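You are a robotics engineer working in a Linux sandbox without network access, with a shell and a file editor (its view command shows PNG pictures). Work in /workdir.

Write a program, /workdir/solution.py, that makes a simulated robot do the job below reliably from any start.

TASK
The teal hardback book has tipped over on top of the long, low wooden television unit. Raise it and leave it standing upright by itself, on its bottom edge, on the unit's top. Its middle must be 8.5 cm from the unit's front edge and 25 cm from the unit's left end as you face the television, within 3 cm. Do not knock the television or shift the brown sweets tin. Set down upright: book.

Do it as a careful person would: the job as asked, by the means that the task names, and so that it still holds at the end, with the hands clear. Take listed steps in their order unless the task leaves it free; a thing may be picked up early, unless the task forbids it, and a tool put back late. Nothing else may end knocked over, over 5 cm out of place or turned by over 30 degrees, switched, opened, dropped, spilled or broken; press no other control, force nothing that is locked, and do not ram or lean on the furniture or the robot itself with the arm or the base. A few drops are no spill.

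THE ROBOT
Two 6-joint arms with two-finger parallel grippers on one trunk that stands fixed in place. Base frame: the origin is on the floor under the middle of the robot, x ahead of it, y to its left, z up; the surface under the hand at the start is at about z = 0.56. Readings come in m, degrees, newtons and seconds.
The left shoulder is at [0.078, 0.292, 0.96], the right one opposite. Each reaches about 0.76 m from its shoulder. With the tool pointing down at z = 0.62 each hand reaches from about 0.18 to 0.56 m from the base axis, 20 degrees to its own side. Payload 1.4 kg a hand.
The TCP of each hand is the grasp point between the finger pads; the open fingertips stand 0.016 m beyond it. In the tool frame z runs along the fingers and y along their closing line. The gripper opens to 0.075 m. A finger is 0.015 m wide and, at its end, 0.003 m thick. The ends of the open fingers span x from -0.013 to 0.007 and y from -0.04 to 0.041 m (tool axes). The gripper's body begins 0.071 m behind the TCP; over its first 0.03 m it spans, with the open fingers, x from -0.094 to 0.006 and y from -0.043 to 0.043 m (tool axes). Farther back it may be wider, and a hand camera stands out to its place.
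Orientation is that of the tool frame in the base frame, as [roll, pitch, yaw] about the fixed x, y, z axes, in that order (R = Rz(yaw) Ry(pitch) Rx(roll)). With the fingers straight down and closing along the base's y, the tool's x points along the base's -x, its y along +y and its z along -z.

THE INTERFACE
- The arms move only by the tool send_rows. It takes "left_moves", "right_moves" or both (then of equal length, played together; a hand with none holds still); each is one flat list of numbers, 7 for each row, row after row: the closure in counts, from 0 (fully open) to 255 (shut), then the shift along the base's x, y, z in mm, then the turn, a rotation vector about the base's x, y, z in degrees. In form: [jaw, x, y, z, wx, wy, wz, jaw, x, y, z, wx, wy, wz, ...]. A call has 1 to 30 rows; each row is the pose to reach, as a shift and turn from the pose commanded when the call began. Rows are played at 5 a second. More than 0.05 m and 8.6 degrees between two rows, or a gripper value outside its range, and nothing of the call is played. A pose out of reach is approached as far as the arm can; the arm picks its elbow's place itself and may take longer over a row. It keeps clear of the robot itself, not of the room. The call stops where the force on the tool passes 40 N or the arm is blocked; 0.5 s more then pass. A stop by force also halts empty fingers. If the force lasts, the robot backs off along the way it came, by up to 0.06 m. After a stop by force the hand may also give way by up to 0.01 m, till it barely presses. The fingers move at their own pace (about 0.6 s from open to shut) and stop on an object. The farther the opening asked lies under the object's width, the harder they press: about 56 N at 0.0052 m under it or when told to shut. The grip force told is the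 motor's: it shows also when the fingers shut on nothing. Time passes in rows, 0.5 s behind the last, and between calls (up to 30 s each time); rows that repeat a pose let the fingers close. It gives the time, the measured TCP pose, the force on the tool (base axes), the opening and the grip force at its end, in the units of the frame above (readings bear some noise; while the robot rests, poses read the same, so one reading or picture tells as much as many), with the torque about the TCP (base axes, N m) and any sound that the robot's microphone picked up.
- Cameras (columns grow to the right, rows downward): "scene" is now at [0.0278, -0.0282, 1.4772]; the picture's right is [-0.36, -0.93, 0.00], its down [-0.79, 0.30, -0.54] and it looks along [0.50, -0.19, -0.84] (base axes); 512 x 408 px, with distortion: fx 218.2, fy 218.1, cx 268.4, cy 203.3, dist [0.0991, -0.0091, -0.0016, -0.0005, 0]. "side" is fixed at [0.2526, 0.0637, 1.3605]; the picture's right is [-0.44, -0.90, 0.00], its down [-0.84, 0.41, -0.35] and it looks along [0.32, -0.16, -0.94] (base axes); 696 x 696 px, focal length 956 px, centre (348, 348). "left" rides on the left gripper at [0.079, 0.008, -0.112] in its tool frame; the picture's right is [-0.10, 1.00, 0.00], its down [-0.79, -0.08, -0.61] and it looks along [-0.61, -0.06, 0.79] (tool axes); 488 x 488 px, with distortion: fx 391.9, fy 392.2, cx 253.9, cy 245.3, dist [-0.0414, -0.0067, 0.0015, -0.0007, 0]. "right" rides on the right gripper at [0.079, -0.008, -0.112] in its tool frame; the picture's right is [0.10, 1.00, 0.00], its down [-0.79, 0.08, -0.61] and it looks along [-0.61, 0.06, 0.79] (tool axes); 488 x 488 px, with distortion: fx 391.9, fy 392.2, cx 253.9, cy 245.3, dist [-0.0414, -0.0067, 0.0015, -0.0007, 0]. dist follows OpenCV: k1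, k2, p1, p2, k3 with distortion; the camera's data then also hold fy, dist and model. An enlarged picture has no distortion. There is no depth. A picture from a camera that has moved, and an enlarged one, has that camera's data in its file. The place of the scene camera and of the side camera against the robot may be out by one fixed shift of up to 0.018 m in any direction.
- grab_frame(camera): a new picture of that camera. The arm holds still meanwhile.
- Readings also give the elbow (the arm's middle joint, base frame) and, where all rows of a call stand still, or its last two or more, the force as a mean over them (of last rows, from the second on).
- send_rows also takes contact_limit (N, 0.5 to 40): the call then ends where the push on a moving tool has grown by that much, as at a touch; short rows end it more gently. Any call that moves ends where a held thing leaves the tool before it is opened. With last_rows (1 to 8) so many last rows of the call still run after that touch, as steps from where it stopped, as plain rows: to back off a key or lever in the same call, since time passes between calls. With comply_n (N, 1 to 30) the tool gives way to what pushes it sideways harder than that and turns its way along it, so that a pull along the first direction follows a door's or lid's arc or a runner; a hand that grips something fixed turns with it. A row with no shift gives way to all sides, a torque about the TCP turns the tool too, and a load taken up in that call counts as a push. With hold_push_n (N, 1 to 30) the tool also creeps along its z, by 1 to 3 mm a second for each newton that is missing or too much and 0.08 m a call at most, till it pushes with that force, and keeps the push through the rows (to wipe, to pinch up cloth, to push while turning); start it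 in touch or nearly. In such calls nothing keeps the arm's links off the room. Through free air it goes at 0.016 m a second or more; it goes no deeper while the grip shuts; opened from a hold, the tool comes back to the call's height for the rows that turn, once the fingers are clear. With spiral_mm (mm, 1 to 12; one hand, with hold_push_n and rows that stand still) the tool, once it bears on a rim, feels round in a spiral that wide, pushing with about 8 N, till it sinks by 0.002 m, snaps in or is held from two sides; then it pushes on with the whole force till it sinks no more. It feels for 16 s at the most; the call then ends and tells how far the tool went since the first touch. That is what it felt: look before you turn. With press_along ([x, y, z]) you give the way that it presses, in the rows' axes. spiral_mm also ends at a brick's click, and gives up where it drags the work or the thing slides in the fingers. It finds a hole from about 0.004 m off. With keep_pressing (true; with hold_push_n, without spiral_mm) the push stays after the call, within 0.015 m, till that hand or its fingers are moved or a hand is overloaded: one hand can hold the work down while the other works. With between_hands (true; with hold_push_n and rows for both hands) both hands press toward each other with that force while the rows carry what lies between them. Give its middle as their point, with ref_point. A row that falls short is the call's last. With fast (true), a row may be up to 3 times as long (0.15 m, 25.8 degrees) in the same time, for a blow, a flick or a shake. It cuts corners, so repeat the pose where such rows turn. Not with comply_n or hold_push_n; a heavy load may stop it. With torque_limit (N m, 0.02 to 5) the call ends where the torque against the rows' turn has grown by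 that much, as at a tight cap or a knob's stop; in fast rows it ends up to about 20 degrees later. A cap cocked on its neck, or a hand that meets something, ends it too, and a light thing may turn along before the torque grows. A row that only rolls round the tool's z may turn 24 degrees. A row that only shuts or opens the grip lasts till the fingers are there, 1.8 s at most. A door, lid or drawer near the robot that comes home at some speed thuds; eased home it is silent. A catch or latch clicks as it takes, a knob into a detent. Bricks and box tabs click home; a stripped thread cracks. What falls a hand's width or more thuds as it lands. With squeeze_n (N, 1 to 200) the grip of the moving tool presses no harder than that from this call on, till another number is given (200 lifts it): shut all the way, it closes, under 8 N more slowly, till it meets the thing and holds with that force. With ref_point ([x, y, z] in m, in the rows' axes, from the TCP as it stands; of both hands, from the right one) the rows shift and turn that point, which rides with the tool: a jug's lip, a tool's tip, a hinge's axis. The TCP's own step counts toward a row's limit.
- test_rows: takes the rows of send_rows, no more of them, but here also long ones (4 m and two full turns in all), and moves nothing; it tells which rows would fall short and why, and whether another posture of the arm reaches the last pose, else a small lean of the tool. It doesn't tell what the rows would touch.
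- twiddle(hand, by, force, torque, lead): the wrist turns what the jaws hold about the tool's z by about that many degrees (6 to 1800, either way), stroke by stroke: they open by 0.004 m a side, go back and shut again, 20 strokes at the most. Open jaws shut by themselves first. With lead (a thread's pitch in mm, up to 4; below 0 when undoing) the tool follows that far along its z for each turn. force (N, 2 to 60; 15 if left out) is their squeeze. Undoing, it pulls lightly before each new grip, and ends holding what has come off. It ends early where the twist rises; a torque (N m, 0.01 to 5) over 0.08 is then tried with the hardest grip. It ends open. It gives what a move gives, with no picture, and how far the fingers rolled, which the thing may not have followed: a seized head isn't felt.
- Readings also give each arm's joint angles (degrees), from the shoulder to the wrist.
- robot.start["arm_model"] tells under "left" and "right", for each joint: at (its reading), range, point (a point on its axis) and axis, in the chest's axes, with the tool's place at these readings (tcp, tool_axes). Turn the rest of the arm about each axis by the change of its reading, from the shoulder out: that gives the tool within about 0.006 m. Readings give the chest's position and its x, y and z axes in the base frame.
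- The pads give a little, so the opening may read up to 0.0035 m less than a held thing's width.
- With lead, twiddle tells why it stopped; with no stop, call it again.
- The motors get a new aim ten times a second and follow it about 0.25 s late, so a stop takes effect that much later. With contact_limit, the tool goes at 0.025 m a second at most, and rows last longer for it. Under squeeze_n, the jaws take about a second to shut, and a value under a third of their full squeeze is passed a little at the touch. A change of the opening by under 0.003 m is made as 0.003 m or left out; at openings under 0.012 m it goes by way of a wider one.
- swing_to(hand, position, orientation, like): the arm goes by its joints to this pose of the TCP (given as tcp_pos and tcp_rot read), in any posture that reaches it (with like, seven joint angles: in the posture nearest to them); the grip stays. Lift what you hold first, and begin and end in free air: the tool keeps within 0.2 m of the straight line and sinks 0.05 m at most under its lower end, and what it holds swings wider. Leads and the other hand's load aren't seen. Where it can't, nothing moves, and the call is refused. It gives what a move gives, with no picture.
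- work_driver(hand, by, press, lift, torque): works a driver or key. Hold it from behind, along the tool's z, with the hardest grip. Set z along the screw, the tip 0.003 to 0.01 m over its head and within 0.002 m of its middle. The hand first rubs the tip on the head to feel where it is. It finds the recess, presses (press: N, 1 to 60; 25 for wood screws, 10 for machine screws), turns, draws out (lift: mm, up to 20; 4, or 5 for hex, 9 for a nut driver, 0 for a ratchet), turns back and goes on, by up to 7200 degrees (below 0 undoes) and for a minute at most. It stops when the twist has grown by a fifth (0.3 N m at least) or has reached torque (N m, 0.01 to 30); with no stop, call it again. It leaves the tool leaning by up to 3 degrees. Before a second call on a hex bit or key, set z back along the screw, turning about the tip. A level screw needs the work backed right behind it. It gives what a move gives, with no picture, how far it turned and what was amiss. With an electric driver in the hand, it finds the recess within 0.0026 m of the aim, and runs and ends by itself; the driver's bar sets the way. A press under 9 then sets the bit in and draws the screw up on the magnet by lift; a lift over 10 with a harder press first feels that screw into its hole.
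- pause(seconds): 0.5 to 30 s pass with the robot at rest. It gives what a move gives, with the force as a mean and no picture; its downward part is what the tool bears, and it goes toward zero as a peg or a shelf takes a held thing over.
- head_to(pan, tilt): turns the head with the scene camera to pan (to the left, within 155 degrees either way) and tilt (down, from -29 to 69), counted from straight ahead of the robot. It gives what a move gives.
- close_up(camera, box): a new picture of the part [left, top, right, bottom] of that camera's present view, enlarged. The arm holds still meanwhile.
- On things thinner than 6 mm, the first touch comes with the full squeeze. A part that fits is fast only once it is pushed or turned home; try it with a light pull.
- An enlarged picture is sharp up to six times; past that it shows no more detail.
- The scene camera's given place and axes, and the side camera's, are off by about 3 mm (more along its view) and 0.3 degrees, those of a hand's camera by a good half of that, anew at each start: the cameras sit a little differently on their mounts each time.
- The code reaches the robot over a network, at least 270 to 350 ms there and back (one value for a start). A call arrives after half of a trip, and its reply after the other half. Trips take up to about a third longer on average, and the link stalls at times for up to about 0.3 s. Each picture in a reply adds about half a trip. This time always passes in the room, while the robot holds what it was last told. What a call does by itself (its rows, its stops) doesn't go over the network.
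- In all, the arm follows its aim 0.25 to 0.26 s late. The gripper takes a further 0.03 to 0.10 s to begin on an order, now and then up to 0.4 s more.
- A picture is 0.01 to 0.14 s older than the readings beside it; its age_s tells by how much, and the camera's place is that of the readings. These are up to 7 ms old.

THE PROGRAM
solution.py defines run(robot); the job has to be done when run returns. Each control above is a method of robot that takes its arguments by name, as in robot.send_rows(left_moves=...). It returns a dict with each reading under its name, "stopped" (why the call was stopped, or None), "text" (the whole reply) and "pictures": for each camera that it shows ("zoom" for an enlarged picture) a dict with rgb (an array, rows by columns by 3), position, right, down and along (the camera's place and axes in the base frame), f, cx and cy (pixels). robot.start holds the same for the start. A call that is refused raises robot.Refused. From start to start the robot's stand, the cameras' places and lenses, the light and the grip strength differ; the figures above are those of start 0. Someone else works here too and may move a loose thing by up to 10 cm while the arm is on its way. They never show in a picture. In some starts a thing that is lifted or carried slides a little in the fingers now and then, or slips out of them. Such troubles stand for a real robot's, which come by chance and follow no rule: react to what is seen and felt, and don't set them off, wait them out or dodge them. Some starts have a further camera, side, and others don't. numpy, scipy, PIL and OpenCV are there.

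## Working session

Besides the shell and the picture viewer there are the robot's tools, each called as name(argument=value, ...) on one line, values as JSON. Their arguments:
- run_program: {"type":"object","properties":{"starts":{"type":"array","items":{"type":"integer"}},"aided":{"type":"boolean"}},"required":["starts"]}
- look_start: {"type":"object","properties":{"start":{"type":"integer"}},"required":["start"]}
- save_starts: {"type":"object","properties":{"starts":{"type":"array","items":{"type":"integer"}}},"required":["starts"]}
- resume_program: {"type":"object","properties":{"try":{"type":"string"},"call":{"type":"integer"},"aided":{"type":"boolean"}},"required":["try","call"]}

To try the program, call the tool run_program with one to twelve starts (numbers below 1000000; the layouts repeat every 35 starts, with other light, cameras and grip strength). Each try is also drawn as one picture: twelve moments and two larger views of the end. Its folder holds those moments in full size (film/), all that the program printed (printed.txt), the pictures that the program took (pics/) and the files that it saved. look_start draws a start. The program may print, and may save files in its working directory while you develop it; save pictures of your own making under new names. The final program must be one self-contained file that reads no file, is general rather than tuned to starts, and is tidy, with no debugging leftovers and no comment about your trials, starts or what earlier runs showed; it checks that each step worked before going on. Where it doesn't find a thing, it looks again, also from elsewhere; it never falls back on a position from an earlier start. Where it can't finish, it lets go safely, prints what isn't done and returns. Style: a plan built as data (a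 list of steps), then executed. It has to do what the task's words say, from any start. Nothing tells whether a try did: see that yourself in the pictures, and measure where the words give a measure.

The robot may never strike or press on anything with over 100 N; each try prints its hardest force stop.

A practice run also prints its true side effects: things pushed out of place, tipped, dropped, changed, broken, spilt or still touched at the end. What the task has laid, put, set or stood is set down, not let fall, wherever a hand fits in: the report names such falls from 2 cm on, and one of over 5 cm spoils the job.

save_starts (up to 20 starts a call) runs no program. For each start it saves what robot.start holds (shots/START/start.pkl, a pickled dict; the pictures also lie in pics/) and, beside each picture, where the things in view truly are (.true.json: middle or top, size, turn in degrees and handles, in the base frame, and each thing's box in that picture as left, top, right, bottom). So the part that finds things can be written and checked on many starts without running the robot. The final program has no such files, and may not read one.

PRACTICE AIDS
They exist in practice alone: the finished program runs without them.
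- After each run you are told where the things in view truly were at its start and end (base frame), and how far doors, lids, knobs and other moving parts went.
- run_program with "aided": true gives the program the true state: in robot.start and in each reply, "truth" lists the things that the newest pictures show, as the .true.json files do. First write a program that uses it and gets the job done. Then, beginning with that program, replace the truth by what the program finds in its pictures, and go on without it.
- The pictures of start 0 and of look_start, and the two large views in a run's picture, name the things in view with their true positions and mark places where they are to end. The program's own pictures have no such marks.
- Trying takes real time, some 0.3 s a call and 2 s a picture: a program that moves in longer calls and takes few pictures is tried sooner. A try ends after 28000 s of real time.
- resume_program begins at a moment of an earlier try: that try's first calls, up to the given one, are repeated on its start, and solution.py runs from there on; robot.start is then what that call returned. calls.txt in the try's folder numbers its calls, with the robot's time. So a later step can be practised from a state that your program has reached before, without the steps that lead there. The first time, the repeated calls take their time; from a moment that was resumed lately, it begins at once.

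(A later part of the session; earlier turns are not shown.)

```bash
cd /workdir/dev; cat p2_room.py p3_arm.py
```

```text
def starting_poses(picture, height):
    """Rough poses of a book that rests on the top where the teal shows: lying, propped or standing."""
    spot = pixels_of(blobs(picture.mask, 1)[0]).mean(0)
    stances = [turn(lean * Y) for lean in (0, 20, -20)] + [turn(90 * X), turn(90 * Y)]
    for stance, yaw in itertools.product(stances, range(0, 180, 20)):
        rotation = turn(yaw * Z) @ stance
        yield pose(rotation, picture.view.at_height(spot, height - lowest(pose(rotation))))


def polish(picture, book, prior):
    """The best fit from starts round about this one: the covers' thin edges leave false fits close by."""
    tries = [book] + [nudged(book, spin=4 * sign * axis) for sign in (1, -1) for axis in book[:3, :3].T]
    fits = [picture.fit(guess, prior, 0.006) for guess in tries]
    return min(fits, key=lambda T: picture.cost(T) + (prior(T) ** 2).sum())


def find_book(picture, height, slack):
    """The pose of the resting book, up to which way round it is."""
    prior = resting(height, slack)
    fits = [picture.fit(guess, prior, 0.05) for guess in starting_poses(picture, height)]
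    fits.sort(key=lambda T: picture.cost(T) + (prior(T) ** 2).sum())
    return polish(picture, fits[0], prior)


def face(view, book, xs, ys, side):
    """The picture laid flat on one of the covers: (brightness, teal), by rows of y and columns of x."""
    x, y = np.meshgrid(xs, ys)
    points = carry(book, np.stack([x, y, np.full_like(x, side * HALF[2])], -1))
    return view.sample(view.g, points), view.sample(view.teal(), points)


def right_way_round(view, book):
    """Turn the fit so that it has the hinge's groove at the spine and any printing on the front cover."""
    side = np.sign(carry(inverse(book), view.position)[2])
    xs, ys = np.arange(-74, 75) / 1000, np.linspace(-0.1, 0.1, 60)
    shade, teal = face(view, book, xs, ys, side)
    profile = np.nan_to_num(np.nanmedian(np.where(teal > 0.5, shade, np.nan), axis=0))
    groove = np.minimum(np.roll(profile, 4), np.roll(profile, -4)) - profile
    if groove[-18:-4].max() > groove[4:18].max():
        book = book @ pose(turn(180 * Z))
    printed = np.nanmean((teal < 0.5) & (shade > np.nanmedian(shade) + 0.25)) > 0.02
    if printed != (side > 0):
        book = book @ pose(turn(180 * X))
    return book


# ---------------------------------------------------------------- finding the furniture

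def densest(values, width):
    """The middle of the window of this width that holds most values, and which values those are."""
    if len(values) == 0:
        return 0.0, np.zeros(0, bool)
    ordered = np.sort(values)
    first = np.argmax(np.searchsorted(ordered, ordered + width) - np.arange(len(ordered)))
    inside = (values >= ordered[first]) & (values < ordered[first] + width)
    return values[inside].mean(), inside


def find_unit(view, height, spot):
    """The unit's frame and depth, from its outline against the walls and the seam at its front edge."""
    tint = cv2.GaussianBlur(view.r - view.b, (0, 0), 1.2)
    wood = view.wood() & (view.g < np.percentile(view.g, 75))
    parts = blobs(cv2.morphologyEx(wood.astype(np.uint8), cv2.MORPH_OPEN, np.ones((3, 3))), 1500)
    if not parts:
        raise Trouble("no wooden top is in view")
    pixels, normals = outline(wood, np.any(parts, axis=0), 4000)
    beyond = np.clip(np.round(pixels + 5 * normals).astype(int), 0, np.array(wood.shape[::-1]) - 1)
    against_wall = np.abs(tint[beyond[:, 1], beyond[:, 0]]) < 0.2
    pixels, normals = pixels[against_wall], normals[against_wall]
    points = view.at_height(pixels, height)[:, :2] - spot[:2]
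    tangents = view.at_height(pixels + normals[:, ::-1] * [1, -1], height)[:, :2] - spot[:2] - points
    outward = tangents[:, ::-1] * [1, -1] / np.linalg.norm(tangents, axis=1)[:, None]
    eye = view.position[:2] - spot[:2]

    def sides(yaw):
        along, inward = turn(yaw * Z)[:2, :2].T
        found = []
        for out in (-along, inward):
            facing = (outward @ out > 0.8) & (points @ out > 0)
            offset, inside = densest(points[facing] @ out, 0.006)
            found.append((offset, points[facing][inside]))
        return found, np.sqrt(len(found[0][1]) * len(found[1][1])) * (eye @ inward < 0)

    yaw = max(np.arange(0, 360, 0.5), key=lambda yaw: sides(yaw)[1])
    (end, on_end), (back, on_back) = sides(yaw)[0]
    if len(on_end) < 50 or len(on_back) < 30:
        raise Trouble("the unit's left end and back edge don't show")
    frame = pose(turn(yaw * Z), [*spot[:2], height]) @ pose(position=[-end, back, 0])

    xs, ys = np.meshgrid(np.arange(0.01, 0.5, 0.002), np.arange(-0.7, -0.25, 0.001))
    best = (0, None)
    for slant in np.arange(-2, 2.1, 0.25):
        tilted = frame @ pose(turn(slant * Z))
        grid = carry(tilted, np.stack([xs, ys, 0 * xs], -1))
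        shade, wooden = view.sample(view.g, grid), view.sample(wood, grid) > 0.5
        seam = np.minimum(np.roll(shade, 5, 0), np.roll(shade, -5, 0)) - shade
        seam = np.where(np.roll(wooden, 5, 0) & np.roll(wooden, -5, 0), np.clip(np.nan_to_num(seam), 0, 0.3), 0).sum(1)
        if seam.max() > best[0]:
            best = (seam.max(), carry(tilted, [0.2, ys[seam.argmax(), 0], 0]), slant)
    if best[0] < 7:
        raise Trouble("the unit's front edge doesn't show")
    frame = frame @ pose(turn(best[2] / 2 * Z))
    end = np.median(carry(inverse(frame), np.c_[on_end + spot[:2], np.full(len(on_end), height)])[:, 0])
    depth = -carry(inverse(frame), best[1])[1]
    return frame @ pose(position=[end, -depth, 0]), depth


def find_television(view, frame):
    """The lower left corner of the television's screen, in the unit's frame."""
    parts = blobs(view.blue(), 150)
    if not parts:
        raise Trouble("the television isn't in view")
    pixels = pixels_of(np.any(parts, axis=0))
    front = np.percentile(carry(inverse(frame), view.at_height(pixels, frame[2, 3] + SCREEN_FOOT))[:, 1], 0.3)
    eye, rays = carry(inverse(frame), view.position), view.rays(pixels) @ frame[:3, :3]
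    rays = rays[rays[:, 1] > 0.05]
    return np.array([np.percentile(eye[0] + rays[:, 0] * (front - eye[1]) / rays[:, 1], 0.3), front])


def find_tin(view, frame, depth):
    """The corners of a box round what shows of the tin's red lid, in the unit's frame; None if it is hidden."""
    red = cv2.morphologyEx((view.r - view.g > 0.55).astype(np.uint8), cv2.MORPH_CLOSE, np.ones((9, 9)))
    points = carry(inverse(frame), view.at_height(pixels_of(red), frame[2, 3] + TIN[2]))[:, :2]
    points = points[(points > -0.02).all(1) & (points < [0.6, depth]).all(1)]
    if len(points) < 25:
        return None
    points = points[np.linalg.norm(points - np.median(points, axis=0), axis=1) < 0.09]
    return np.percentile(points, [1, 99], axis=0) + [[-0.004], [0.004]]


# ---------------------------------------------------------------- the arms' shape and reach

LOW, HIGH = np.array([-148, -88, 18, -88, 2, -118.]), np.array([173, 118, 175, 88, 178, 118.])
UPPER, FORE, WRIST, TOOL = 0.264, np.array([0.245, 0, 0.06]), 0.074, np.array([0.044, 0, 0.1663])
STIFFNESS = np.array([70, 70, 80, 15, 15, 15.])       # N m per radian
WEIGHT = 7.0                                          # the book's, in N
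OPENING = 0.075
HAND_BALLS = np.array([[-0.02, 0.05, -0.055, 0.024], [-0.02, -0.05, -0.055, 0.024], [-0.065, 0.055, -0.07, 0.025],
                       [-0.065, -0.055, -0.07, 0.025], [-0.015, 0.025, -0.088, 0.024], [-0.015, -0.025, -0.088, 0.024],
                       [-0.075, 0, -0.095, 0.03], [-0.044, 0, -0.125, 0.036], [-0.044, 0, -0.17, 0.036],
                       [0.03, 0, -0.12, 0.014], [0.083, 0, -0.117, 0.022]])     # x, y, z, radius in the tool's axes
FINGERS = np.array([[x, side * (OPENING / 2 + y), z]
                    for z in np.arange(0.016, -0.05, -0.008) for side in (1, -1)
                    for x in np.array([np.interp(z, [-0.06, 0, 0.016], edge) for edge in
                                       ([-0.045, -0.013, -0.007], [0.007, 0.007, 0.003])])
                    for y in (0, np.interp(z, [-0.018, 0.016], [0.022, 0.003]))])


def mirror(hand):
    return 1 if hand == "right" else -1


def shoulder(hand):
    return np.array([0.06, -0.3 * mirror(hand), 0.96])


def about(axis, degrees):
    return turn(np.asarray(degrees)[..., None] * axis)


def chain(hand, q):
    """For rows of joint angles: the tool's poses, and balls (middles, radii) that cover arm and hand."""
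    q, side = np.atleast_2d(q), mirror(hand)
    R = about(Z, side * q[:, 0])
    root = shoulder(hand) + 0.02 * R[:, :, 0]
    R = R @ about(Y, q[:, 1])
    elbow = root + UPPER * R[:, :, 2]
    R = R @ about(Y, q[:, 2] - 90)
    crook, wrist = elbow + R @ [0.04, 0, 0.06], elbow + R @ FORE
    R = R @ about(Y, q[:, 3])
    knuckle, motor = wrist + WRIST * R[:, :, 0], wrist + R @ [WRIST, 0, 0.06]
    R = R @ about(Z, side * (90 - q[:, 4])) @ about(X, side * q[:, 5]) @ turn(90 * Y)
    tools = np.tile(np.eye(4), (len(q), 1, 1))
    tools[:, :3, :3], tools[:, :3, 3] = R, knuckle + R @ TOOL
    links = [root + (elbow - root) * k for k in (0.4, 0.7, 1)] + [crook + (wrist - crook) * k for k in (0, 0.33, 0.66, 1)]
    middles = np.concatenate([np.stack(links + [motor], 1), carry_all(tools, HAND_BALLS[:, :3])], 1)
    return tools, middles, np.array([0.05, 0.05, 0.06, 0.05, 0.04, 0.04, 0.048, 0.04, *HAND_BALLS[:, 3]])


def carry_all(poses, points):
    return np.einsum("nij,kj->nki", poses[:, :3, :3], points) + poses[:, None, :3, 3]


def joints_for(hand, tools):
    """Joint angles for tool poses, and how far they are from the arm's limits (degrees; 2 mm count as one)."""
    side, x, z = mirror(hand), tools[..., :3, 0], tools[..., :3, 2]
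    knuckle = tools[..., :3, 3] - tools[..., :3, :3] @ TOOL - shoulder(hand)
    heading = np.arctan2(knuckle[..., 1], knuckle[..., 0])
    ahead = np.stack([np.cos(heading), np.sin(heading), 0 * heading], -1)
    across = np.cross(Z, ahead)
    dot = lambda a, b: (a * b).sum(-1)
    pitch = np.arctan2(-z[..., 2], dot(z, ahead))
    out, up = dot(knuckle, ahead) - 0.02 - WRIST * np.cos(pitch), knuckle[..., 2] + WRIST * np.sin(pitch)
    fore, span = np.linalg.norm(FORE), np.maximum(np.hypot(out, up), 0.02)
    corner = lambda a, b, c: np.degrees(np.arccos(np.clip((a * a + b * b - c * c) / (2 * a * b), -1, 1)))
    lift = 90 - np.degrees(np.arctan2(up, out)) - corner(UPPER, span, fore)
    bend = 180 - corner(UPPER, fore, span) + np.degrees(np.arctan2(FORE[2], FORE[0]))
    level = np.cross(across, np.cos(pitch)[..., None] * ahead - np.sin(pitch)[..., None] * Z)
    q = np.stack([side * np.degrees(heading), lift, bend, (np.degrees(pitch) - lift - bend + 270) % 360 - 180,
                  90 - side * np.degrees(np.arcsin(np.clip(dot(z, across), -1, 1))),
                  side * np.degrees(np.arctan2(dot(x, np.cross(z, level)), dot(x, level)))], -1)
    spare = np.minimum(q - LOW + [0, 0, 90, 0, 0, 0], HIGH - q).min(-1)
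    return q, np.minimum(spare, 500 * (UPPER + fore - span))


def sag(hand, q, centre):
    """How much farther each joint has to be told to go when the book's middle is at `centre` of the tool."""
    height = lambda angles: carry_all(chain(hand, angles)[0], centre[None])[:, 0, 2]
    lever = np.stack([height(q + 0.1 * joint) - height(q) for joint in np.eye(6)], 1) / np.radians(0.1)
    return np.degrees(WEIGHT * lever / STIFFNESS)


# ---------------------------------------------------------------- what is in the way

def box(frame, low, high):
    """An obstacle: the transform to its middle's axes, and its half size."""
    low, high = np.array(low, float), np.array(high, float)
    return inverse(frame @ pose(position=(low + high) / 2)), (high - low) / 2


def distance(obstacle, points):
    beyond = np.abs(carry(obstacle[0], points)) - obstacle[1]
    return np.linalg.norm(np.maximum(beyond, 0), axis=-1) + np.minimum(beyond.max(-1), 0)


def clearance(obstacles, points):
    return np.min([distance(obstacle, points) for obstacle in obstacles], axis=0)


def hidden(eye, points, middles, radii):
    """Which of the points the balls hide from the eye."""
    rays = points - eye
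    length = np.linalg.norm(rays, axis=-1, keepdims=True)
    run = (rays / length) @ (middles - eye).T
    return ((((middles - eye) ** 2).sum(-1) - run ** 2 < radii ** 2) & (run < length) & (run > 0)).any(-1)


BOOK_SKIN = np.array(list(itertools.product(*(np.linspace(-h, h, n) for h, n in zip(HALF, (7, 9, 2))))))
TRUNK = [box(np.eye(4), [-0.08, -0.41, 0.84], [0.16, 0.41, 0.9]), box(np.eye(4), [-0.12, -0.12, 0], [0.12, 0.12, 0.9]),
         box(np.eye(4), [-0.07, -0.05, 0.9], [0.03, 0.05, 1.55])]


class Room:
    """The unit and what stands on it and round it."""

    def __init__(self, frame, depth, screen, tin):
        self.frame, self.depth, self.screen, self.tin = frame, depth, screen, tin

    def solids(self):
        """What the hand works close to: the unit with its doors and handles, and the tin."""
        found = [box(self.frame, [0, -0.02, -0.6], [2, self.depth, 0]), box(self.frame, [0, -0.055, -0.6], [2, 0, -0.04])]
        if self.tin is not None:
            found.append(box(self.frame, [*self.tin[0], 0], [*self.tin[1], TIN[2]]))
        return found

    def shunned(self):
        """What gets a wide berth: the television and its feet, the walls of the corner, and the robot's trunk."""
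        left, front = self.screen
        return [box(self.frame, [left - 0.015, front - 0.005, 0], [2, front + 0.07, 0.5]),
                box(self.frame, [left + 0.06, front - 0.075, 0], [2, front + 0.1, 0.05]),
                box(self.frame, [-1, self.depth - 0.03, -0.6], [2, 2, 2]),
                box(self.frame, [-1, -2, -0.6], [-0.17, 2, 2])] + TRUNK

    def shifted(self, shift):
        return Room(nudged(self.frame, shift), self.depth, self.screen, self.tin)

    def standing(self, yaw, hover=0.0):
        """The book upright at its place."""
        return self.frame @ pose(turn(yaw * Z) @ turn(90 * X), [GOAL[0], GOAL[1] + 0.005, HALF[1] + hover])


def arm_clearance(hand, q, obstacles):
    tools, middles, radii = chain(hand, q)
    return np.concatenate([clearance(obstacles, middles) - radii, clearance(obstacles, carry_all(tools, FINGERS[:8]))], 1)


def short_of(values, wanted):
    return (np.maximum(wanted - values, 0) ** 2).reshape(len(values), -1).sum(1)


def smooth_path(start, end, penalty, count=25):
    """A short, smooth path of joint angles that keeps penalty(rows of angles) small."""
    def whole(inner):
        return np.vstack([start, inner.reshape(-1, 6), end])

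    def cost(inner):
        path = whole(inner)
        steps, q = np.diff(path, axis=0), path[1:-1]
        tried = penalty(np.concatenate([q] + [q + 0.01 * joint for joint in np.eye(6)])).reshape(7, -1)
        outside = np.maximum(q - HIGH + 7, 0) - np.maximum(LOW + [7, 7, 14, 7, 7, 7] - q, 0)
        slope = (tried[1:] - tried[0]).T / 0.01 + 2 * (steps[:-1] - steps[1:]) + 4 * outside
        return (steps ** 2).sum() + tried[0].sum() + 2 * (outside ** 2).sum(), slope.ravel()

    first = np.linspace(start, end, count)[1:-1]
    return whole(minimize(cost, first.ravel(), jac=True, method="L-BFGS-B", options={"maxiter": 150}).x)


def free_path(hand, start, end, room, book):
    """A path for the empty hand, or None."""
    solids = room.solids() + [box(book, -HALF, HALF)]
    ends = np.array([start, end])
    berths = [np.minimum(wanted, arm_clearance(hand, ends, things).min(0))
              for things, wanted in ((solids, 0.04), (room.shunned(), 0.06))]

    def penalty(q):
        return 4e5 * (short_of(arm_clearance(hand, q, solids), berths[0])
                      + short_of(arm_clearance(hand, q, room.shunned()), berths[1]))

    path = smooth_path(start, end, penalty)
    least = np.minimum(0.012, np.minimum(*berths) - 0.004)
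    return path if (arm_clearance(hand, path, solids + room.shunned()) > least).all() else None


def carrying_path(hand, start, end, room, in_hand):
    """A path on which the book stays low over the unit's top and touches nothing, or None."""
    def books(q):
        return chain(hand, q)[0] @ in_hand

    def penalty(q):
        skin = carry_all(books(q), BOOK_SKIN)
        middle = carry(inverse(room.frame), skin.mean(1))
        over = np.c_[middle[:, :2] - [0.12, 0.075], 0.05 - skin[..., 2].min(1) + room.frame[2, 3]]
        return (4e5 * (short_of(arm_clearance(hand, q, room.solids()), 0.03)
                       + short_of(arm_clearance(hand, q, room.shunned()), 0.045)
                       + short_of(clearance(room.solids(), skin).min(1), 0.025)
                       + short_of(clearance(room.shunned(), skin).min(1), 0.045))
                + 5e4 * short_of(over, 0))

    path = smooth_path(start, end, penalty)
    skin = carry_all(books(path[2:-2]), BOOK_SKIN)
    safe = (clearance(room.solids(), skin).min() > 0.005 and clearance(room.shunned(), skin).min() > 0.02
            and arm_clearance(hand, path[2:-2], room.solids() + room.shunned()).min() > 0.01)
    return path if safe and (path > LOW).all() and (path < HIGH).all() else None
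```

```bash
cd /workdir/dev; cat p4_plan.py lib.py t7.py kin.py
```

```text
# ---------------------------------------------------------------- choosing the grasp

DEPTH, RUN_IN, HOVER = 0.02, 0.055, 0.025     # the TCP past the book's edge; the way in; the height before setting down


@dataclass
class Grasp:
    hand: str
    held: np.ndarray       # the tool in the book's axes while it holds the book
    entry: np.ndarray      # the same with open jaws round the book, which may be askew to them
    yaw: float             # how the book is to stand at its place
    lean: float            # how far it leans as it is set down, to spare the arm's reach
    cost: float

    def outside(self):
        return nudged(self.entry, RUN_IN * Y)


def holds():
    """Ways to hold the book by its top edge: along the edge, at a slant within its plane, either way round."""
    found = []
    for x, slant, way in itertools.product(np.arange(-0.05, 0.051, 0.01), range(-60, 61, 5), (1, -1)):
        z = turn(slant * Z) @ -Y
        found.append(pose(np.c_[np.cross(way * Z, z), way * Z, z], [x, HALF[1] - DEPTH, 0]))
    return np.array(found)


def tight(margin, wanted):
    """A cost for too little of a margin: nothing from the wanted value on, and out of the question at none."""
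    return np.where(margin > 0, 20 * np.maximum(1 - margin / wanted, 0) ** 2, np.inf)


def leaning(book, lean):
    """The upright book tipped on its bottom edge; towards its front cover for a positive angle."""
    edge = pose(position=[0, -HALF[1], np.sign(lean) * HALF[2]])
    return book @ edge @ pose(turn(lean * X)) @ inverse(edge)


def letting_go(book, lean, held):
    """The tool at the upright book, still slanted as it was when the book leant."""
    tools = book @ held
    tools[..., :3, :3] = (leaning(book, lean) @ held)[..., :3, :3]
    return tools


def placing_costs(hand, room, eye, ways):
    """For each way to hold the book: the least cost of standing it at its place, and the yaw and lean for that."""
    results = []
    for yaw in range(0, 360, 10):
        book = room.standing(yaw)
        skin = carry(book, BOOK_SKIN)
        fixed = (tight(carry(inverse(room.frame), skin)[:, 1].min() + 0.01, 0.035)
                 + tight(clearance(room.solids()[2:] + room.shunned(), skin).min(), 0.035)
                 + tight(abs(unit(eye - book[:3, 3]) @ book[:3, 2]) + 0.1, 0.4))
        leans = np.arange(0, 17, 4) * np.sign((shoulder(hand) - book[:3, 3]) @ book[:3, 2])
        costs, angles = [], []
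        for lean in leans:
            last = letting_go(book, lean, ways)
            q, margin = joints_for(hand, last)
            for tools in (nudged(leaning(book, lean), HOVER * Z) @ ways, last @ pose(position=-RUN_IN * Z)):
                margin = np.minimum(margin, joints_for(hand, tools)[1])
            costs.append(fixed + tight(margin - 2, 18) + abs(lean) / 4 + (lean / 7) ** 2)
            angles.append(q)
        choice, cost = np.argmin(costs, axis=0), np.min(costs, axis=0)
        good = np.flatnonzero(cost < 40)
        if len(good):
            q = np.array(angles)[choice[good], good]
            _, middles, radii = chain(hand, q)
            cost[good] += tight(arm_clearance(hand, q, room.shunned()).min(1) - 0.015, 0.04)
            cost[good] += [25 * hidden(eye, skin[::5], balls, radii).mean() ** 2 for balls in middles]
        results.append([cost, np.full(len(ways), yaw), leans[choice]])
    results = np.array(results)
    return results[results[:, 0].argmin(0), :, np.arange(len(ways))].T


def jaw_room(entries, book, room):
    """The best shift of each entry across the book, and the room that the open fingers then have."""
    shifts = np.arange(-0.016, 0.0161, 0.002)
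    fingers = carry_all(entries, FINGERS)
    solids, cover = room.solids(), box(np.eye(4), -HALF, HALF + [0, 0.004, 0])
    spare = np.array([np.minimum(distance(cover, fingers + shift * Z).min(1),
                                 clearance(solids, carry(book, fingers + shift * Z)).min(1) + 0.003) for shift in shifts])
    return shifts[spare.argmax(0)], spare.max(0)


def grasps(book, room, eye):
    """Grasps with which an arm both gets at the book and can stand it at its place, the best first."""
    ways = holds()
    skews = np.array([[pitch, 0, roll] for pitch in range(-30, 31, 5) for roll in range(-30, 31, 5)
                      if np.hypot(pitch, roll) < 33])
    found = []
    for hand in ("left", "right"):
        placing, yaws, leans = placing_costs(hand, room, eye, ways)
        usable = np.flatnonzero(placing < 40)
        way, skew = np.repeat(usable, len(skews)), np.tile(skews, (len(usable), 1))
        if not len(way):
            continue
        entries = ways[way]
        entries[:, :3, :3] = entries[:, :3, :3] @ turn(skew)
        margin = np.minimum(joints_for(hand, book @ entries)[1],
                            joints_for(hand, book @ pose(position=RUN_IN * Y) @ entries)[1])
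        cost = placing[way] + tight(margin - 1, 12) + (np.linalg.norm(skew, axis=1) / 7) ** 2 + (ways[way, 0, 3] / 0.025) ** 2
        best = np.argsort(cost)[:1500]
        best = best[np.isfinite(cost[best])]
        if not len(best):
            continue
        entries, way, cost = entries[best], way[best], cost[best]
        shift, spare = jaw_room(entries, book, room)
        entries[:, 2, 3] += shift
        q = joints_for(hand, book @ entries)[0]
        cost += tight(spare - 0.002, 0.011) + tight(arm_clearance(hand, q, room.shunned()).min(1) - 0.01, 0.04)
        cost += tight((clearance(room.solids(), chain(hand, q)[1]) - chain(hand, q)[2]).min(1) + 0.008, 0.016)
        found += [Grasp(hand, ways[way[i]], entries[i], yaws[way[i]], leans[way[i]], cost[i])
                  for i in np.flatnonzero(np.isfinite(cost))]
    return sorted(found, key=lambda grasp: grasp.cost)


import glob,pickle,time,sys,warnings
warnings.simplefilter('ignore')
exec(''.join(open(f).read() for f in sorted(glob.glob('/workdir/dev/p[0-9]_*.py'))))
import kin
np.set_printoptions(precision=3,suppress=True,linewidth=220)
th=np.radians(18.5); _w=np.array([np.cos(th),0,-np.sin(th)]); _h=np.array([0,-1.,0]); BK=pose(np.c_[_w,_h,np.cross(_w,_h)],[.164,.111,.04])
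def true_room(s):
    O,U=kin.unit_frame(s); F=pose(U,O-.01*U[:,1])
    return Room(F,.42,np.array([.395,.195]),np.array([[.03,.115],[.135,.195]])),F@BK
def describe(g,book,room):
    z=g.held[:3,2]; sk=turn_of(inverse(g.held)@g.entry)
    return f"{g.hand[0]} x{g.held[0,3]*1000:4.0f} slant{np.degrees(np.arctan2(z[0],-z[1])):4.0f} way{g.held[2,1]:3.0f} skew{sk[0]:4.0f}{sk[2]:4.0f} shift{g.entry[2,3]*1000:3.0f} room{jaw_room(g.entry[None],book,room)[1][0]*1000:3.0f} pick{min(joints_for(g.hand,book@g.entry)[1],joints_for(g.hand,book@g.outside())[1]):3.0f} yaw{g.yaw:4.0f} lean{g.lean:3.0f} place{joints_for(g.hand,letting_go(room.standing(g.yaw),g.lean,g.held))[1]:3.0f} cost{g.cost:5.1f}"
exec(open('lib.py').read())
for s in map(int,sys.argv[1:]):
    room,book=true_room(s); t0=time.time()
    G=grasps(book,room,np.array([.03,0,1.48])); seen=set(); out=[]
    for g in G:
        k=(g.hand,g.held[2,1])
        if k not in seen: seen.add(k); out.append(describe(g,book,room))
    print('%2d'%s,'%.1fs'%(time.time()-t0),' || '.join(out[:2]))
import numpy as np, pickle, json, glob
from scipy.spatial.transform import Rotation as Rot
Z=np.array([0,0,1.])
def rot(axis,deg): 
    axis=np.asarray(axis,float); return Rot.from_rotvec(axis/np.linalg.norm(axis)*np.radians(deg)).as_matrix()
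def fk(model,q,chest=np.array([0,0,.96])):
    R=np.eye(3); t=np.zeros(3); pts=[]
    for i in range(7):
        ax=np.array(model['axis'][i]); p=np.array(model['point'][i])
        pts.append(R@p+t+chest)
        if not ax.any(): continue
        Ri=rot(ax,q[i]-model['at'][i]); 
        t=t+R@(p-Ri@p); R=R@Ri
    return R@np.array(model['tcp'])+t+chest, R@np.array(model['tool_axes']).T, np.array(pts)
def truth(s):
    T={}
    for f in glob.glob(f'/workdir/shots/{s}/pics/*.true.json'):
        for t in json.load(open(f))['things']: T[t['name']]=t
    return T
def start(s): return pickle.load(open(f'/workdir/shots/{s}/start.pkl','rb'))
if __name__=='__main__':
    np.set_printoptions(precision=4,suppress=True)
    for s in (0,3,24):
      d=start(s)
      for h in ('left','right'):
        m=d['arm_model'][h]
        p,R,pts=fk(m,[0,0,0,90,0,90,0]); print(h,p,R.round(3).tolist()); print(pts[[0,1,3,4,5,6]].round(4).tolist())

LO=np.array([-148,-88,2,-88,2,-118.]); HI=np.array([173,118,175,88,178,118.])
FORE=np.hypot(.245,.06); FA=np.degrees(np.arctan2(.06,.245))
def ik(hand,p,R):
    """returns joints(6), margin(deg), stretch, points"""
    sg=1 if hand=='right' else -1
    base=np.array([.06,-.3*sg,.96])
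    x,y,z=R.T
    W=p-.1663*z-.044*x
    az=np.arctan2(W[1]-base[1],W[0]-base[0])
    er=np.array([np.cos(az),np.sin(az),0]); n=np.array([-er[1],er[0],0])
    yaw=np.degrees(np.arcsin(np.clip(z@n,-1,1)))
    pitch=np.arctan2(-z[2],z@er)   # down positive
    d=np.cos(pitch)*er-np.sin(pitch)*Z
    P4=W-.074*d
    r=(P4-base)@er-.02; h=P4[2]-base[2]; D=np.hypot(r,h)
    stretch=.264+FORE-D
    Dc=min(D,.264+FORE-1e-6); Dc=max(Dc,.02)
    a1=np.arccos(np.clip((.264**2+Dc**2-FORE**2)/(2*.264*Dc),-1,1)); a2=np.arccos(np.clip((.264**2+FORE**2-Dc**2)/(2*.264*FORE),-1,1))
    q2=90-np.degrees(np.arctan2(h,r)+a1)
    q3=180-np.degrees(a2)+FA
    q4=(np.degrees(pitch)-(q2+q3-90)+180)%360-180
    x0=np.cross(n,d)
    y0=np.cross(z,x0)
    roll=np.degrees(np.arctan2(x@y0,x@x0))
    q=np.array([sg*np.degrees(az),q2,q3,q4,90-sg*yaw,sg*roll])
    E=base+.02*er+.264*(np.sin(np.radians(q2))*er+np.cos(np.radians(q2))*Z)
    return q,min((q-LO).min(),(HI-q).min()),stretch,(base+.02*er,E,P4,W)
def unit_frame(s):
    T=truth(s); b=T['book']; 
    yaw=b['yaw']+0.4
    A=-np.array([np.cos(np.radians(yaw)),np.sin(np.radians(yaw)),0]); B=np.cross(Z,A)
    O=np.array(b['centre'])-.164*A-.101*B; O[2]=.56
    return O,np.c_[A,B,Z]
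```

View /workdir/start0/pics/000_scene.png

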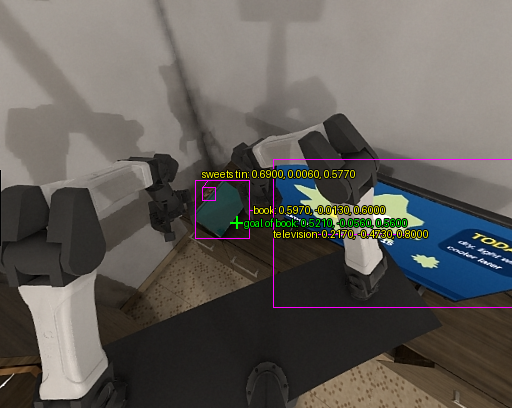

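```bash
cd /workdir/dev; cat base0.py e1.py e2.py t6.py viz.py sheet.py mont.py; ls ../runs/005_start1 ../runs/005_start1/film ../runs/006_start28; nproc; free -g
```

```text
import numpy as np, pickle, cv2
from scipy.spatial.transform import Rotation as Rot
np.set_printoptions(precision=3,suppress=True,linewidth=200)
Z=np.array([0,0,1.])
def rot(axis,deg):
    axis=np.asarray(axis,float); return Rot.from_rotvec(axis/np.linalg.norm(axis)*np.radians(deg)).as_matrix()
def rv(R): return np.degrees(Rot.from_matrix(R).as_rotvec())
LO=np.array([-148,-88,2,-88,2,-118.]); HI=np.array([173,118,175,88,178,118.])
FORE=np.hypot(.245,.06); FA=np.degrees(np.arctan2(.06,.245))
def ik(hand,p,R):
    sg=1 if hand=='right' else -1
    base=np.array([.06,-.3*sg,.96]); x,y,z=R.T
    W=p-.1663*z-.044*x
    az=np.arctan2(W[1]-base[1],W[0]-base[0])
    er=np.array([np.cos(az),np.sin(az),0]); n=np.array([-er[1],er[0],0])
    yaw=np.degrees(np.arcsin(np.clip(z@n,-1,1))); pitch=np.arctan2(-z[2],z@er)
    d=np.cos(pitch)*er-np.sin(pitch)*Z; P4=W-.074*d
    r=(P4-base)@er-.02; h=P4[2]-base[2]; D=np.hypot(r,h); stretch=.264+FORE-D
    Dc=max(min(D,.264+FORE-1e-6),.02)
    a1=np.arccos(np.clip((.264**2+Dc**2-FORE**2)/(2*.264*Dc),-1,1)); a2=np.arccos(np.clip((.264**2+FORE**2-Dc**2)/(2*.264*FORE),-1,1))
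    q2=90-np.degrees(np.arctan2(h,r)+a1); q3=180-np.degrees(a2)+FA
    q4=(np.degrees(pitch)-(q2+q3-90)+180)%360-180
    x0=np.cross(n,d); y0=np.cross(z,x0); roll=np.degrees(np.arctan2(x@y0,x@x0))
    q=np.array([sg*np.degrees(az),q2,q3,q4,90-sg*yaw,sg*roll])
    return q,min((q-LO).min(),(HI-q).min(),stretch*500)
def fk(hand,q):
    sg=1 if hand=='right' else -1
    R=rot(Z,sg*q[0]); p=np.array([.06,-.3*sg,.96])+R@[.02,0,0]
    R=R@rot([0,1,0],q[1]); p=p+R@[0,0,.264]
    R=R@rot([0,1,0],q[2]-90); p=p+R@[.245,0,.06]
    R=R@rot([0,1,0],q[3]); p=p+R@[.074,0,0]
    R=R@rot(Z,sg*(90-q[4]))@rot([1,0,0],sg*q[5])@rot([0,1,0],90)
    return p+R@[.044,0,.1663],R
class Arm:
    def __init__(s,robot,hand): s.robot,s.hand,s.jaw=robot,hand,0; s.read(robot.start)
    def read(s,r):
        s.r=r; h=s.hand; s.p=np.array(r[h+'_tcp_pos']); s.R=Rot.from_euler('xyz',r[h+'_tcp_rot'],degrees=True).as_matrix(); s.q=np.delete(r[h+'_joint angles'],2); s.width=r[h+'_gripper_width']; s.f=np.array(r.get(h+'_mean force',r[h+'_contact_force']))
        return r
    def follow(s,poses,**kw):
        p0,R0=s.p,s.R
        for i in range(0,len(poses),30):
            rows=[]
            for p,R in poses[i:i+30]: rows+=[s.jaw,*((p-p0)*1000),*rv(R@R0.T)]
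            r=s.read(s.robot.send_rows(**{s.hand+'_moves':[float(x) for x in rows]},**kw)); p0,R0=p,R
            if r['stopped']: print('stopped',r['stopped']); return False
        return True
    def line(s,p,R,step=.015,turn=4,**kw):
        v=rv(R@s.R.T); n=int(max(1,np.ceil(np.linalg.norm(p-s.p)/step),np.ceil(np.linalg.norm(v)/turn)))
        return s.follow([(s.p+(p-s.p)*k/n,Rot.from_rotvec(np.radians(v)*k/n).as_matrix()@s.R) for k in range(1,n+1)],**kw)
    def joints(s,p,R):
        q1=ik(s.hand,p,R)[0]; q0=ik(s.hand,s.p,s.R)[0]; n=int(np.abs(q1-q0).max()/3)+2
        return s.follow([fk(s.hand,q0+(q1-q0)*k/n) for k in range(1,n+1)])
    def settle(s,p,R,n=2):
        for k in range(n):
            print('  err',(p-s.p)*1000,rv(R@s.R.T))
            if np.linalg.norm(p-s.p)<.003 and np.linalg.norm(rv(R@s.R.T))<1: return
            s.line(p,R)
        print('  err',(p-s.p)*1000,rv(R@s.R.T))
    def grip(s,jaw,n=4,**kw):
        s.jaw=jaw; s.follow([(s.p,s.R)]*n,**kw)
def proj(c,P):
    d=np.array(P)-c['position']; return c['cx']+c['f']*(d@c['right'])/(d@c['along']), c['cy']+c['f']*(d@c['down'])/(d@c['along'])
def frames(robot):
    b=[t for t in robot.start['truth'] if t['name']=='book'][0]; yaw=b['yaw']+.4
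    A=-np.array([np.cos(np.radians(yaw)),np.sin(np.radians(yaw)),0]); B=np.cross(Z,A)
    O=np.array(b['centre'])-.164*A-.101*B; O[2]=.56; U=np.c_[A,B,Z]
    th=np.radians(18.5); w=np.array([np.cos(th),0,-np.sin(th)]); h=np.array([0,-1.,0])
    return O,U,np.array(b['centre']),U@np.c_[w,h,np.cross(w,h)]
def grasp(phi,flip):
    z=np.array([np.sin(np.radians(phi)),-np.cos(np.radians(phi)),0]); y=np.array([0,0,flip*1.]); return np.c_[np.cross(y,z),y,z]
LOG=[]
def snap(robot,arm,tag,C,cams=('hand','zoom','side')):
    out=dict(tag=tag,p=arm.p,R=arm.R,q=arm.q,hand=arm.hand)
    for c in cams:
        if c=='zoom':
            cam=robot.scene; u,v=proj(cam,C); w=.27*cam['f']
            r=robot.close_up(camera='scene',box=[int(u-w),int(v-w*.8),int(u+w),int(v+w*.8)])
        else: r=robot.grab_frame(camera=arm.hand if c=='hand' else c)
        out[c]=list(r['pictures'].values())[0]
        b=[t for t in r.get('truth',[]) if t['name']=='book']
        if b: out['truth']=b[0]
    t=out.get('truth',{})
    print(tag,'p',arm.p,'q',arm.q,'w',arm.width,'f',arm.f,'tq',arm.r[arm.hand+'_wrist_torque'],t.get('centre'),t.get('yaw'),t.get('tilt'),t.get('foot_top_z'),[x['centre'] for x in r.get('truth',[]) if x['name']=='sweets tin'])
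    LOG.append(out); pickle.dump(LOG,open('log.pkl','wb'))
def aim_head(robot,C):
    d=C-robot.start['pictures']['scene']['position']
    robot.head_to(pan=float(np.degrees(np.arctan2(d[1],d[0]))),tilt=float(np.degrees(np.arctan2(-d[2],np.hypot(d[0],d[1])))))
    robot.scene=robot.grab_frame(camera='scene')['pictures']['scene']
def run(robot):
    O,U,C,Bk=frames(robot); aim_head(robot,C+[0,0,.05])
    arm=Arm(robot,'left'); G=grasp(27,1); g=np.array([-.03,.1175-.025,0])
    R=Bk@G; p=C+Bk@g
    print(ik('left',p,R))
    pre=p-.06*R[:,2]
    hi=pre+[0,0,.07]; Rh=rot(-Bk[:,0],15)@R
    print(ik('left',hi,Rh),ik('left',pre,R))
    arm.joints(hi,Rh); arm.settle(hi,Rh); snap(robot,arm,'hi',C)
    arm.line(pre,R); arm.settle(pre,R); snap(robot,arm,'pre',C)
    arm.line(p,R,step=.008); arm.settle(p,R); arm.read(robot.pause(seconds=1)); snap(robot,arm,'in',C)
    arm.grip(255,8); arm.read(robot.pause(seconds=1)); snap(robot,arm,'shut',C)
    arm.line(arm.p+[0,0,.07],arm.R,step=.008); arm.read(robot.pause(seconds=1)); snap(robot,arm,'lift',C)
    best=max(range(0,360,5),key=lambda gam: ik('left',*place(O,U,gam,G,g,.05))[1])
    p2,R2=place(O,U,best,G,g,.06); print(best,ik('left',p2,R2))
    v=rv(R2@arm.R.T); p1,R1=arm.p,arm.R
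    pm,Rm=(p1+p2)/2+[0,0,.03],Rot.from_rotvec(np.radians(v)/2).as_matrix()@R1
    print(ik('left',pm,Rm))
    arm.line(pm,Rm); snap(robot,arm,'mid',C)
    arm.line(p2,R2); arm.settle(p2,R2); arm.read(robot.pause(seconds=1)); snap(robot,arm,'up',C+[0,0,.08])
    for k in range(9):
        arm.line(arm.p-[0,0,.01],arm.R,step=.005); arm.read(robot.pause(seconds=.5)); print('down',arm.p,rv(arm.R@R2.T),arm.f)
    snap(robot,arm,'down',C+[0,0,.08])
    for j in (135,120,100,60,0): arm.grip(j,3); print(j,arm.width)
    snap(robot,arm,'open',C+[0,0,.08])
    arm.line(arm.p+[0,0,.09]-.02*arm.R[:,2],arm.R); snap(robot,arm,'end',C+[0,0,.08])
def place(O,U,gam,G,g,dz):
    w2=np.array([np.cos(np.radians(gam)),np.sin(np.radians(gam)),0]); B2=np.c_[w2,Z,np.cross(w2,Z)]
    return O+U@(np.array([.25,.085,.1175+dz])+B2@g),U@B2@G
def run(robot):
    O,U,C,Bk=frames(robot)
    arms=[Arm(robot,h) for h in ('left','right')]
    rows={}
    for a in arms:
        q0=ik(a.hand,a.p,a.R)[0]; q1=np.array([q0[0],-20,120,65,90,q0[5]]); r=[]
        for k in range(1,25):
            p,R=fk(a.hand,q0+(q1-q0)*k/24); r+=[0,*((p-a.p)*1000),*rv(R@a.R.T)]
        rows[a.hand+'_moves']=[float(x) for x in r]
    r=robot.send_rows(**rows)
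    print([k for k in r if not k.startswith(('left_','right_'))], r['left_joint angles'], r['right_joint angles'])
    aim_head(robot,C); cam=robot.scene; out=dict(scene=cam,truth=robot.start['truth'])
    u,v=proj(cam,C)
    for name,k in (('near',.2),('wide',.42)):
        w=k*cam['f']; out[name]=robot.close_up(camera='scene',box=[int(u-w),int(v-w*.8),int(u+w),int(v+w*.8)])['pictures']['zoom']
    pickle.dump(out,open('survey.pkl','wb'))
exec(open('p0_head.py').read()+open('p1_vision.py').read()+open('p2_room.py').read())
import pickle,time,kin
np.set_printoptions(precision=3,suppress=True,linewidth=200)
th=np.radians(18.5); w=np.array([np.cos(th),0,-np.sin(th)]); h=np.array([0,-1.,0]); BK=pose(np.c_[w,h,np.cross(w,h)],[.164,.101,.04])
for s in (0,3,5,8,17,24,28,29):
    d=pickle.load(open(f'../runs/006_start{s}/survey.pkl','rb'))
    O,U=kin.unit_frame(s); true=pose(U,O)@BK
    g=grey_gains(d['scene']['rgb']); t0=time.time()
    bp=BookPicture(View(d['near'],g)); b=find_book(bp,.56,.012); b=polish(bp,right_way_round(bp.view,b),resting(.56,.012))
    sh,sp=gap(true,b); print(s,(U.T@sh*1000).round(1),(U.T@sp).round(2),np.round(bp.support(b),2),round(lowest(b),4),round(time.time()-t0,2),end=' | ')
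    v=View(d['wide'],g)
    try:
        F,depth=find_unit(v,lowest(b),b[:3,3]); bb=inverse(F)@b
        print('book',bb[:3,3],round(np.degrees(np.arctan2(bb[0,1],-bb[1,1])),1),'depth %.3f'%depth,'tv',find_television(v,F),'tin',find_tin(bp.view,F,depth).ravel())
    except Trouble as e: print(e)
d=kin.start(1); v=View(d['pictures']['scene'],np.ones(3))
c=d['pictures']['scene']; K=np.array([[c['f'],0,c['cx']],[0,c['f'],c['cy']],[0,0,1]])
px=cv2.undistortPoints(np.array([[[87,352.]],[[466,385]],[[230,253]],[[270,335]]]),K,c['dist'],P=K)[:,0]
print('plate',v.at_height(px,.9))
exec(open('base0.py').read())
L={l['tag']:l for l in pickle.load(open('../runs/005_start1/log.pkl','rb'))}
qc=ik('left',L['shut']['p']+[0,0,.075],L['shut']['R'])[0]; qm=L['lift']['q']; print(qc-qm)
G=grasp(27,1); com=G.T@-np.array([-.03,.0925,0]); zf=lambda q:(lambda p,R:(p+R@com)[2])(*fk('left',q))
tau=np.array([(zf(qm+.01*e)-zf(qm))/np.radians(.01)*7 for e in np.eye(6)]); print(tau,tau/np.radians(qc-qm))
import cv2,numpy as np
def draw(bp,book,lib,k=1,extra=()):
    im=np.ascontiguousarray(np.clip(255*(bp.view.rgb[...,::-1]/255)**.7,0,255).astype(np.uint8))
    im=cv2.resize(im,None,fx=k,fy=k,interpolation=cv2.INTER_CUBIC)
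    P=lambda p:tuple(np.clip(np.round(((p+.5)*k-.5)*16),-1e6,1e6).astype(int))
    if book is not None:
        edges,n,d=bp.match(book)
        for e in bp.view.project(lib['carry'](book,edges)): cv2.line(im,P(e[0]),P(e[1]),(0,255,255),1,cv2.LINE_AA,4)
        for p,x in zip(bp.points,d): cv2.circle(im,P(p),14,(0,255,0) if x<2 else (0,0,255),-1,cv2.LINE_AA,4)
    for a,b in extra: cv2.line(im,P(bp.view.project(a)),P(bp.view.project(b)),(255,0,255),1,cv2.LINE_AA,4)
    return im
import sys,pickle,cv2,numpy as np
sys.path.insert(0,'/workdir/dev')
from mont import mont
L=pickle.load(open(sys.argv[1]+'/log.pkl','rb')); cams=sys.argv[2].split(','); tags=sys.argv[3].split(',') if len(sys.argv)>3 and sys.argv[3]!='all' else None
w=int(sys.argv[4]) if len(sys.argv)>4 else 330
L=[l for l in L if not tags or l['tag'] in tags]
ims=[]
for c in cams:
    for l in L:
        im=cv2.resize(np.ascontiguousarray(l[c]['rgb'][...,::-1]),None,fx=w/l[c]['rgb'].shape[1],fy=w/l[c]['rgb'].shape[1],interpolation=cv2.INTER_AREA) if c in l else np.zeros((w,w,3),np.uint8)
        cv2.putText(im,l['tag'],(3,14),0,.5,(0,255,255),1); ims.append(im)
mont(ims,'/workdir/dev/m1.png',min(len(L),2000//w),w)
import sys,cv2,numpy as np
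def mont(fs,out,cols,w):
    ims=[]
    for f in fs:
        im=cv2.imread(f) if isinstance(f,str) else f
        if im is None: im=np.zeros((w,w,3),np.uint8)
        im=cv2.resize(im,(w,int(im.shape[0]*w/im.shape[1])),interpolation=cv2.INTER_AREA)
        if isinstance(f,str): cv2.putText(im,f[-28:],(3,14),0,0.45,(0,255,255),1)
        ims.append(im)
    h=max(i.shape[0] for i in ims)
    ims=[np.pad(i,((0,h-i.shape[0]),(0,0),(0,0))) for i in ims]
    while len(ims)%cols: ims.append(np.zeros_like(ims[0]))
    cv2.imwrite(out,np.vstack([np.hstack(ims[i:i+cols]) for i in range(0,len(ims),cols)]))
if __name__=='__main__':
    mont(sys.argv[4:],sys.argv[1],int(sys.argv[2]),int(sys.argv[3]))
../runs/005_start1:
calls.txt
film
film.png
log.pkl
pics
printed.txt
solution.py

../runs/005_start1/film:
00_0s.png
01_2s.png
02_13s.png
03_18s.png
04_25s.png
05_38s.png
06_47s.png
07_59s.png
08_65s.png
09_71s.png
10_82s.png
11_87s.png

../runs/006_start28:
calls.txt
film
film.png
pics
printed.txt
solution.py
survey.pkl
2
               total        used        free      shared  buff/cache   available
Mem:               3           0           3           0           0           3
Swap:              0           0           0
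```

```bash
cd /workdir/dev; python3 sheet.py ../runs/005_start1 zoom,hand hi,pre,in,shut,lift 390; cat ../runs/005_start1/printed.txt | cut -c1-260; cat ../runs/005_start1/calls.txt | head -20
```

```text
(array([ -9.034, 101.366,  67.295, -51.628,  18.478,  47.574]), np.float64(16.478097577944936))
(array([-15.218,  72.402,  92.303, -15.9  ,  25.091,  23.175]), np.float64(23.091353491358205)) (array([-16.491,  95.282,  74.844, -37.56 ,  12.296,  31.495]), np.float64(10.295721440212532))
  err [-0.406  1.584 -2.538] [-0.496  0.141  0.001]
  err [-1.106 -0.116 -0.638] [-0.054  0.126 -0.029]
hi p [0.514 0.26  0.689] q [-15.2  72.4  92.1 -15.9  25.1  23.2] w 0.075 f [-1.5 -1.4  3.5] tq [0.06, 0.0, 0.02] [0.593, 0.126, 0.6] 51.0 90 [0.56, 0.641] [[0.681, 0.163, 0.577]]
  err [-1.306 -0.816  0.162] [ 0.002  0.085 -0.138]
pre p [0.514 0.26  0.618] q [-16.6  95.5  74.4 -37.7  12.3  31.8] w 0.075 f [-2.3  0.8  4.4] tq [0.05, 0.01, 0.08] [0.593, 0.126, 0.6] 51.0 90 [0.56, 0.641] [[0.681, 0.163, 0.577]]
  err [ 1.659 -4.057  0.319] [ 0.768 -0.241  0.329]
  err [3.959 1.743 5.319] [-0.027 -0.58  -0.022]
  err [2.359 1.543 4.319] [-0.144 -0.304 -0.022]
in p [0.536 0.204 0.605] q [ -8.9 101.9  67.2 -51.6  18.7  47.4] w 0.075 f [-0.48 -0.08 -1.48] tq [0.01, -0.03, 0.01] [0.593, 0.126, 0.6] 51.0 90 [0.56, 0.641] [[0.681, 0.163, 0.577]]
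shut p [0.536 0.205 0.6  ] q [ -8.9 102.2  67.1 -50.4  20.   47.6] w 0.0319 f [-2.63  0.19 -0.22] tq [-0.2, -0.03, -0.01] [0.593, 0.125, 0.602] 52.0 90 [0.56, 0.643] [[0.681, 0.163, 0.577]]
lift p [0.523 0.204 0.637] q [ -8.8  89.   85.  -48.3  24.1  47.3] w 0.0319 f [  2.45  -0.1  -13.05] tq [0.53, 0.47, -0.15] [0.584, 0.128, 0.629] 76.0 84 [0.58, 0.678] [[0.681, 0.163, 0.577]]
170 (array([ 42.378,  56.379,  64.462,  55.998, 116.828, -96.976]), np.float64(21.024265565781363))
(array([ 14.337,  69.41 ,  46.968,  65.124,  58.6  , -55.658]), np.float64(10.756623430998037))
mid p [0.537 0.168 0.741] q [  3.8  87.3  22.   77.2  42.  -53.4] w 0.032 f [ 5.8  0.9 -6.3] tq [0.2, -0.06, 0.19] [0.55, 0.07, 0.673] 25.0 70 [0.56, 0.785] [[0.681, 0.163, 0.577]]
  err [ -31.661 -108.968   79.7  ] [ 58.685 -43.04  -74.787]
  err [-31.661 -87.868  60.4  ] [ 52.53  -37.359 -63.567]
  err [-17.361 -28.168  18.3  ] [ 24.625 -15.759 -29.659]
up p [0.522 0.077 0.812] q [ 30.   68.   37.   74.2  88.2 -78.2] w 0.0319 f [ 8.32 -3.85 -0.83] tq [-0.23, -0.28, 0.1] [0.518, 0.024, 0.702] -17.0 40 [0.56, 0.845] [[0.681, 0.163, 0.577]]
down [0.521 0.077 0.811] [-24.68   15.676  29.637] [ 7.11 -2.94 -0.25]
down [0.521 0.077 0.811] [-24.68   15.676  29.637] [ 6.81 -3.2   0.12]
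down [0.521 0.077 0.811] [-24.68   15.676  29.637] [ 6.74 -2.88 -0.25]
down [0.521 0.077 0.811] [-24.68   15.676  29.637] [ 6.8  -3.09 -0.13]
down [0.521 0.077 0.811] [-24.68   15.676  29.637] [ 6.9  -3.02 -0.32]
down [0.521 0.077 0.811] [-24.68   15.676  29.637] [ 6.58 -3.29 -0.49]
down [0.521 0.077 0.811] [-24.68   15.676  29.637] [ 6.96 -3.19 -0.3 ]
down [0.521 0.077 0.811] [-24.68   15.676  29.637] [ 6.82 -3.18 -0.58]
down [0.521 0.077 0.811] [-24.68   15.676  29.637] [ 6.63 -3.39 -0.77]
down p [0.521 0.077 0.811] q [ 30.   67.6  37.8  73.7  88.2 -78.2] w 0.0319 f [ 6.63 -3.39 -0.77] tq [-0.19, -0.22, 0.16] [0.517, 0.024, 0.702] -17.0 40 [0.56, 0.845] [[0.681, 0.163, 0.577]]
135 0.035
120 0.0401
100 0.0461
60 0.0571
0 0.075
open p [0.507 0.085 0.809] q [ 30.2  67.6  38.5  77.   88.6 -78.5] w 0.075 f [ 6.41 -3.2  -0.2 ] tq [0.06, -0.01, 0.01] [0.546, 0.137, 0.64] -11.0 90 [0.56, 0.72] [[0.681, 0.163, 0.577]]
end p [0.504 0.087 0.859] q [ 30.2  67.5  27.6  88.   88.7 -78.4] w 0.075 f [-9.1  7.  -1.9] tq [0.02, -0.08, 0.05] [0.546, 0.137, 0.64] -11.0 90 [0.56, 0.72] [[0.681, 0.163, 0.577]]
1 1.3 s head_to
2 1.7 s grab_frame
3 7.5 s send_rows
4 8.6 s send_rows
5 8.9 s grab_frame
6 9.4 s close_up
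7 10.0 s grab_frame
8 12.0 s send_rows
9 12.3 s grab_frame
10 12.8 s close_up
11 13.4 s grab_frame
12 16.1 s send_rows
13 17.3 s send_rows
14 18.3 s send_rows
15 20.2 s pause
16 20.6 s grab_frame
17 21.1 s close_up
18 21.5 s grab_frame
19 24.6 s send_rows
20 26.4 s pause
```

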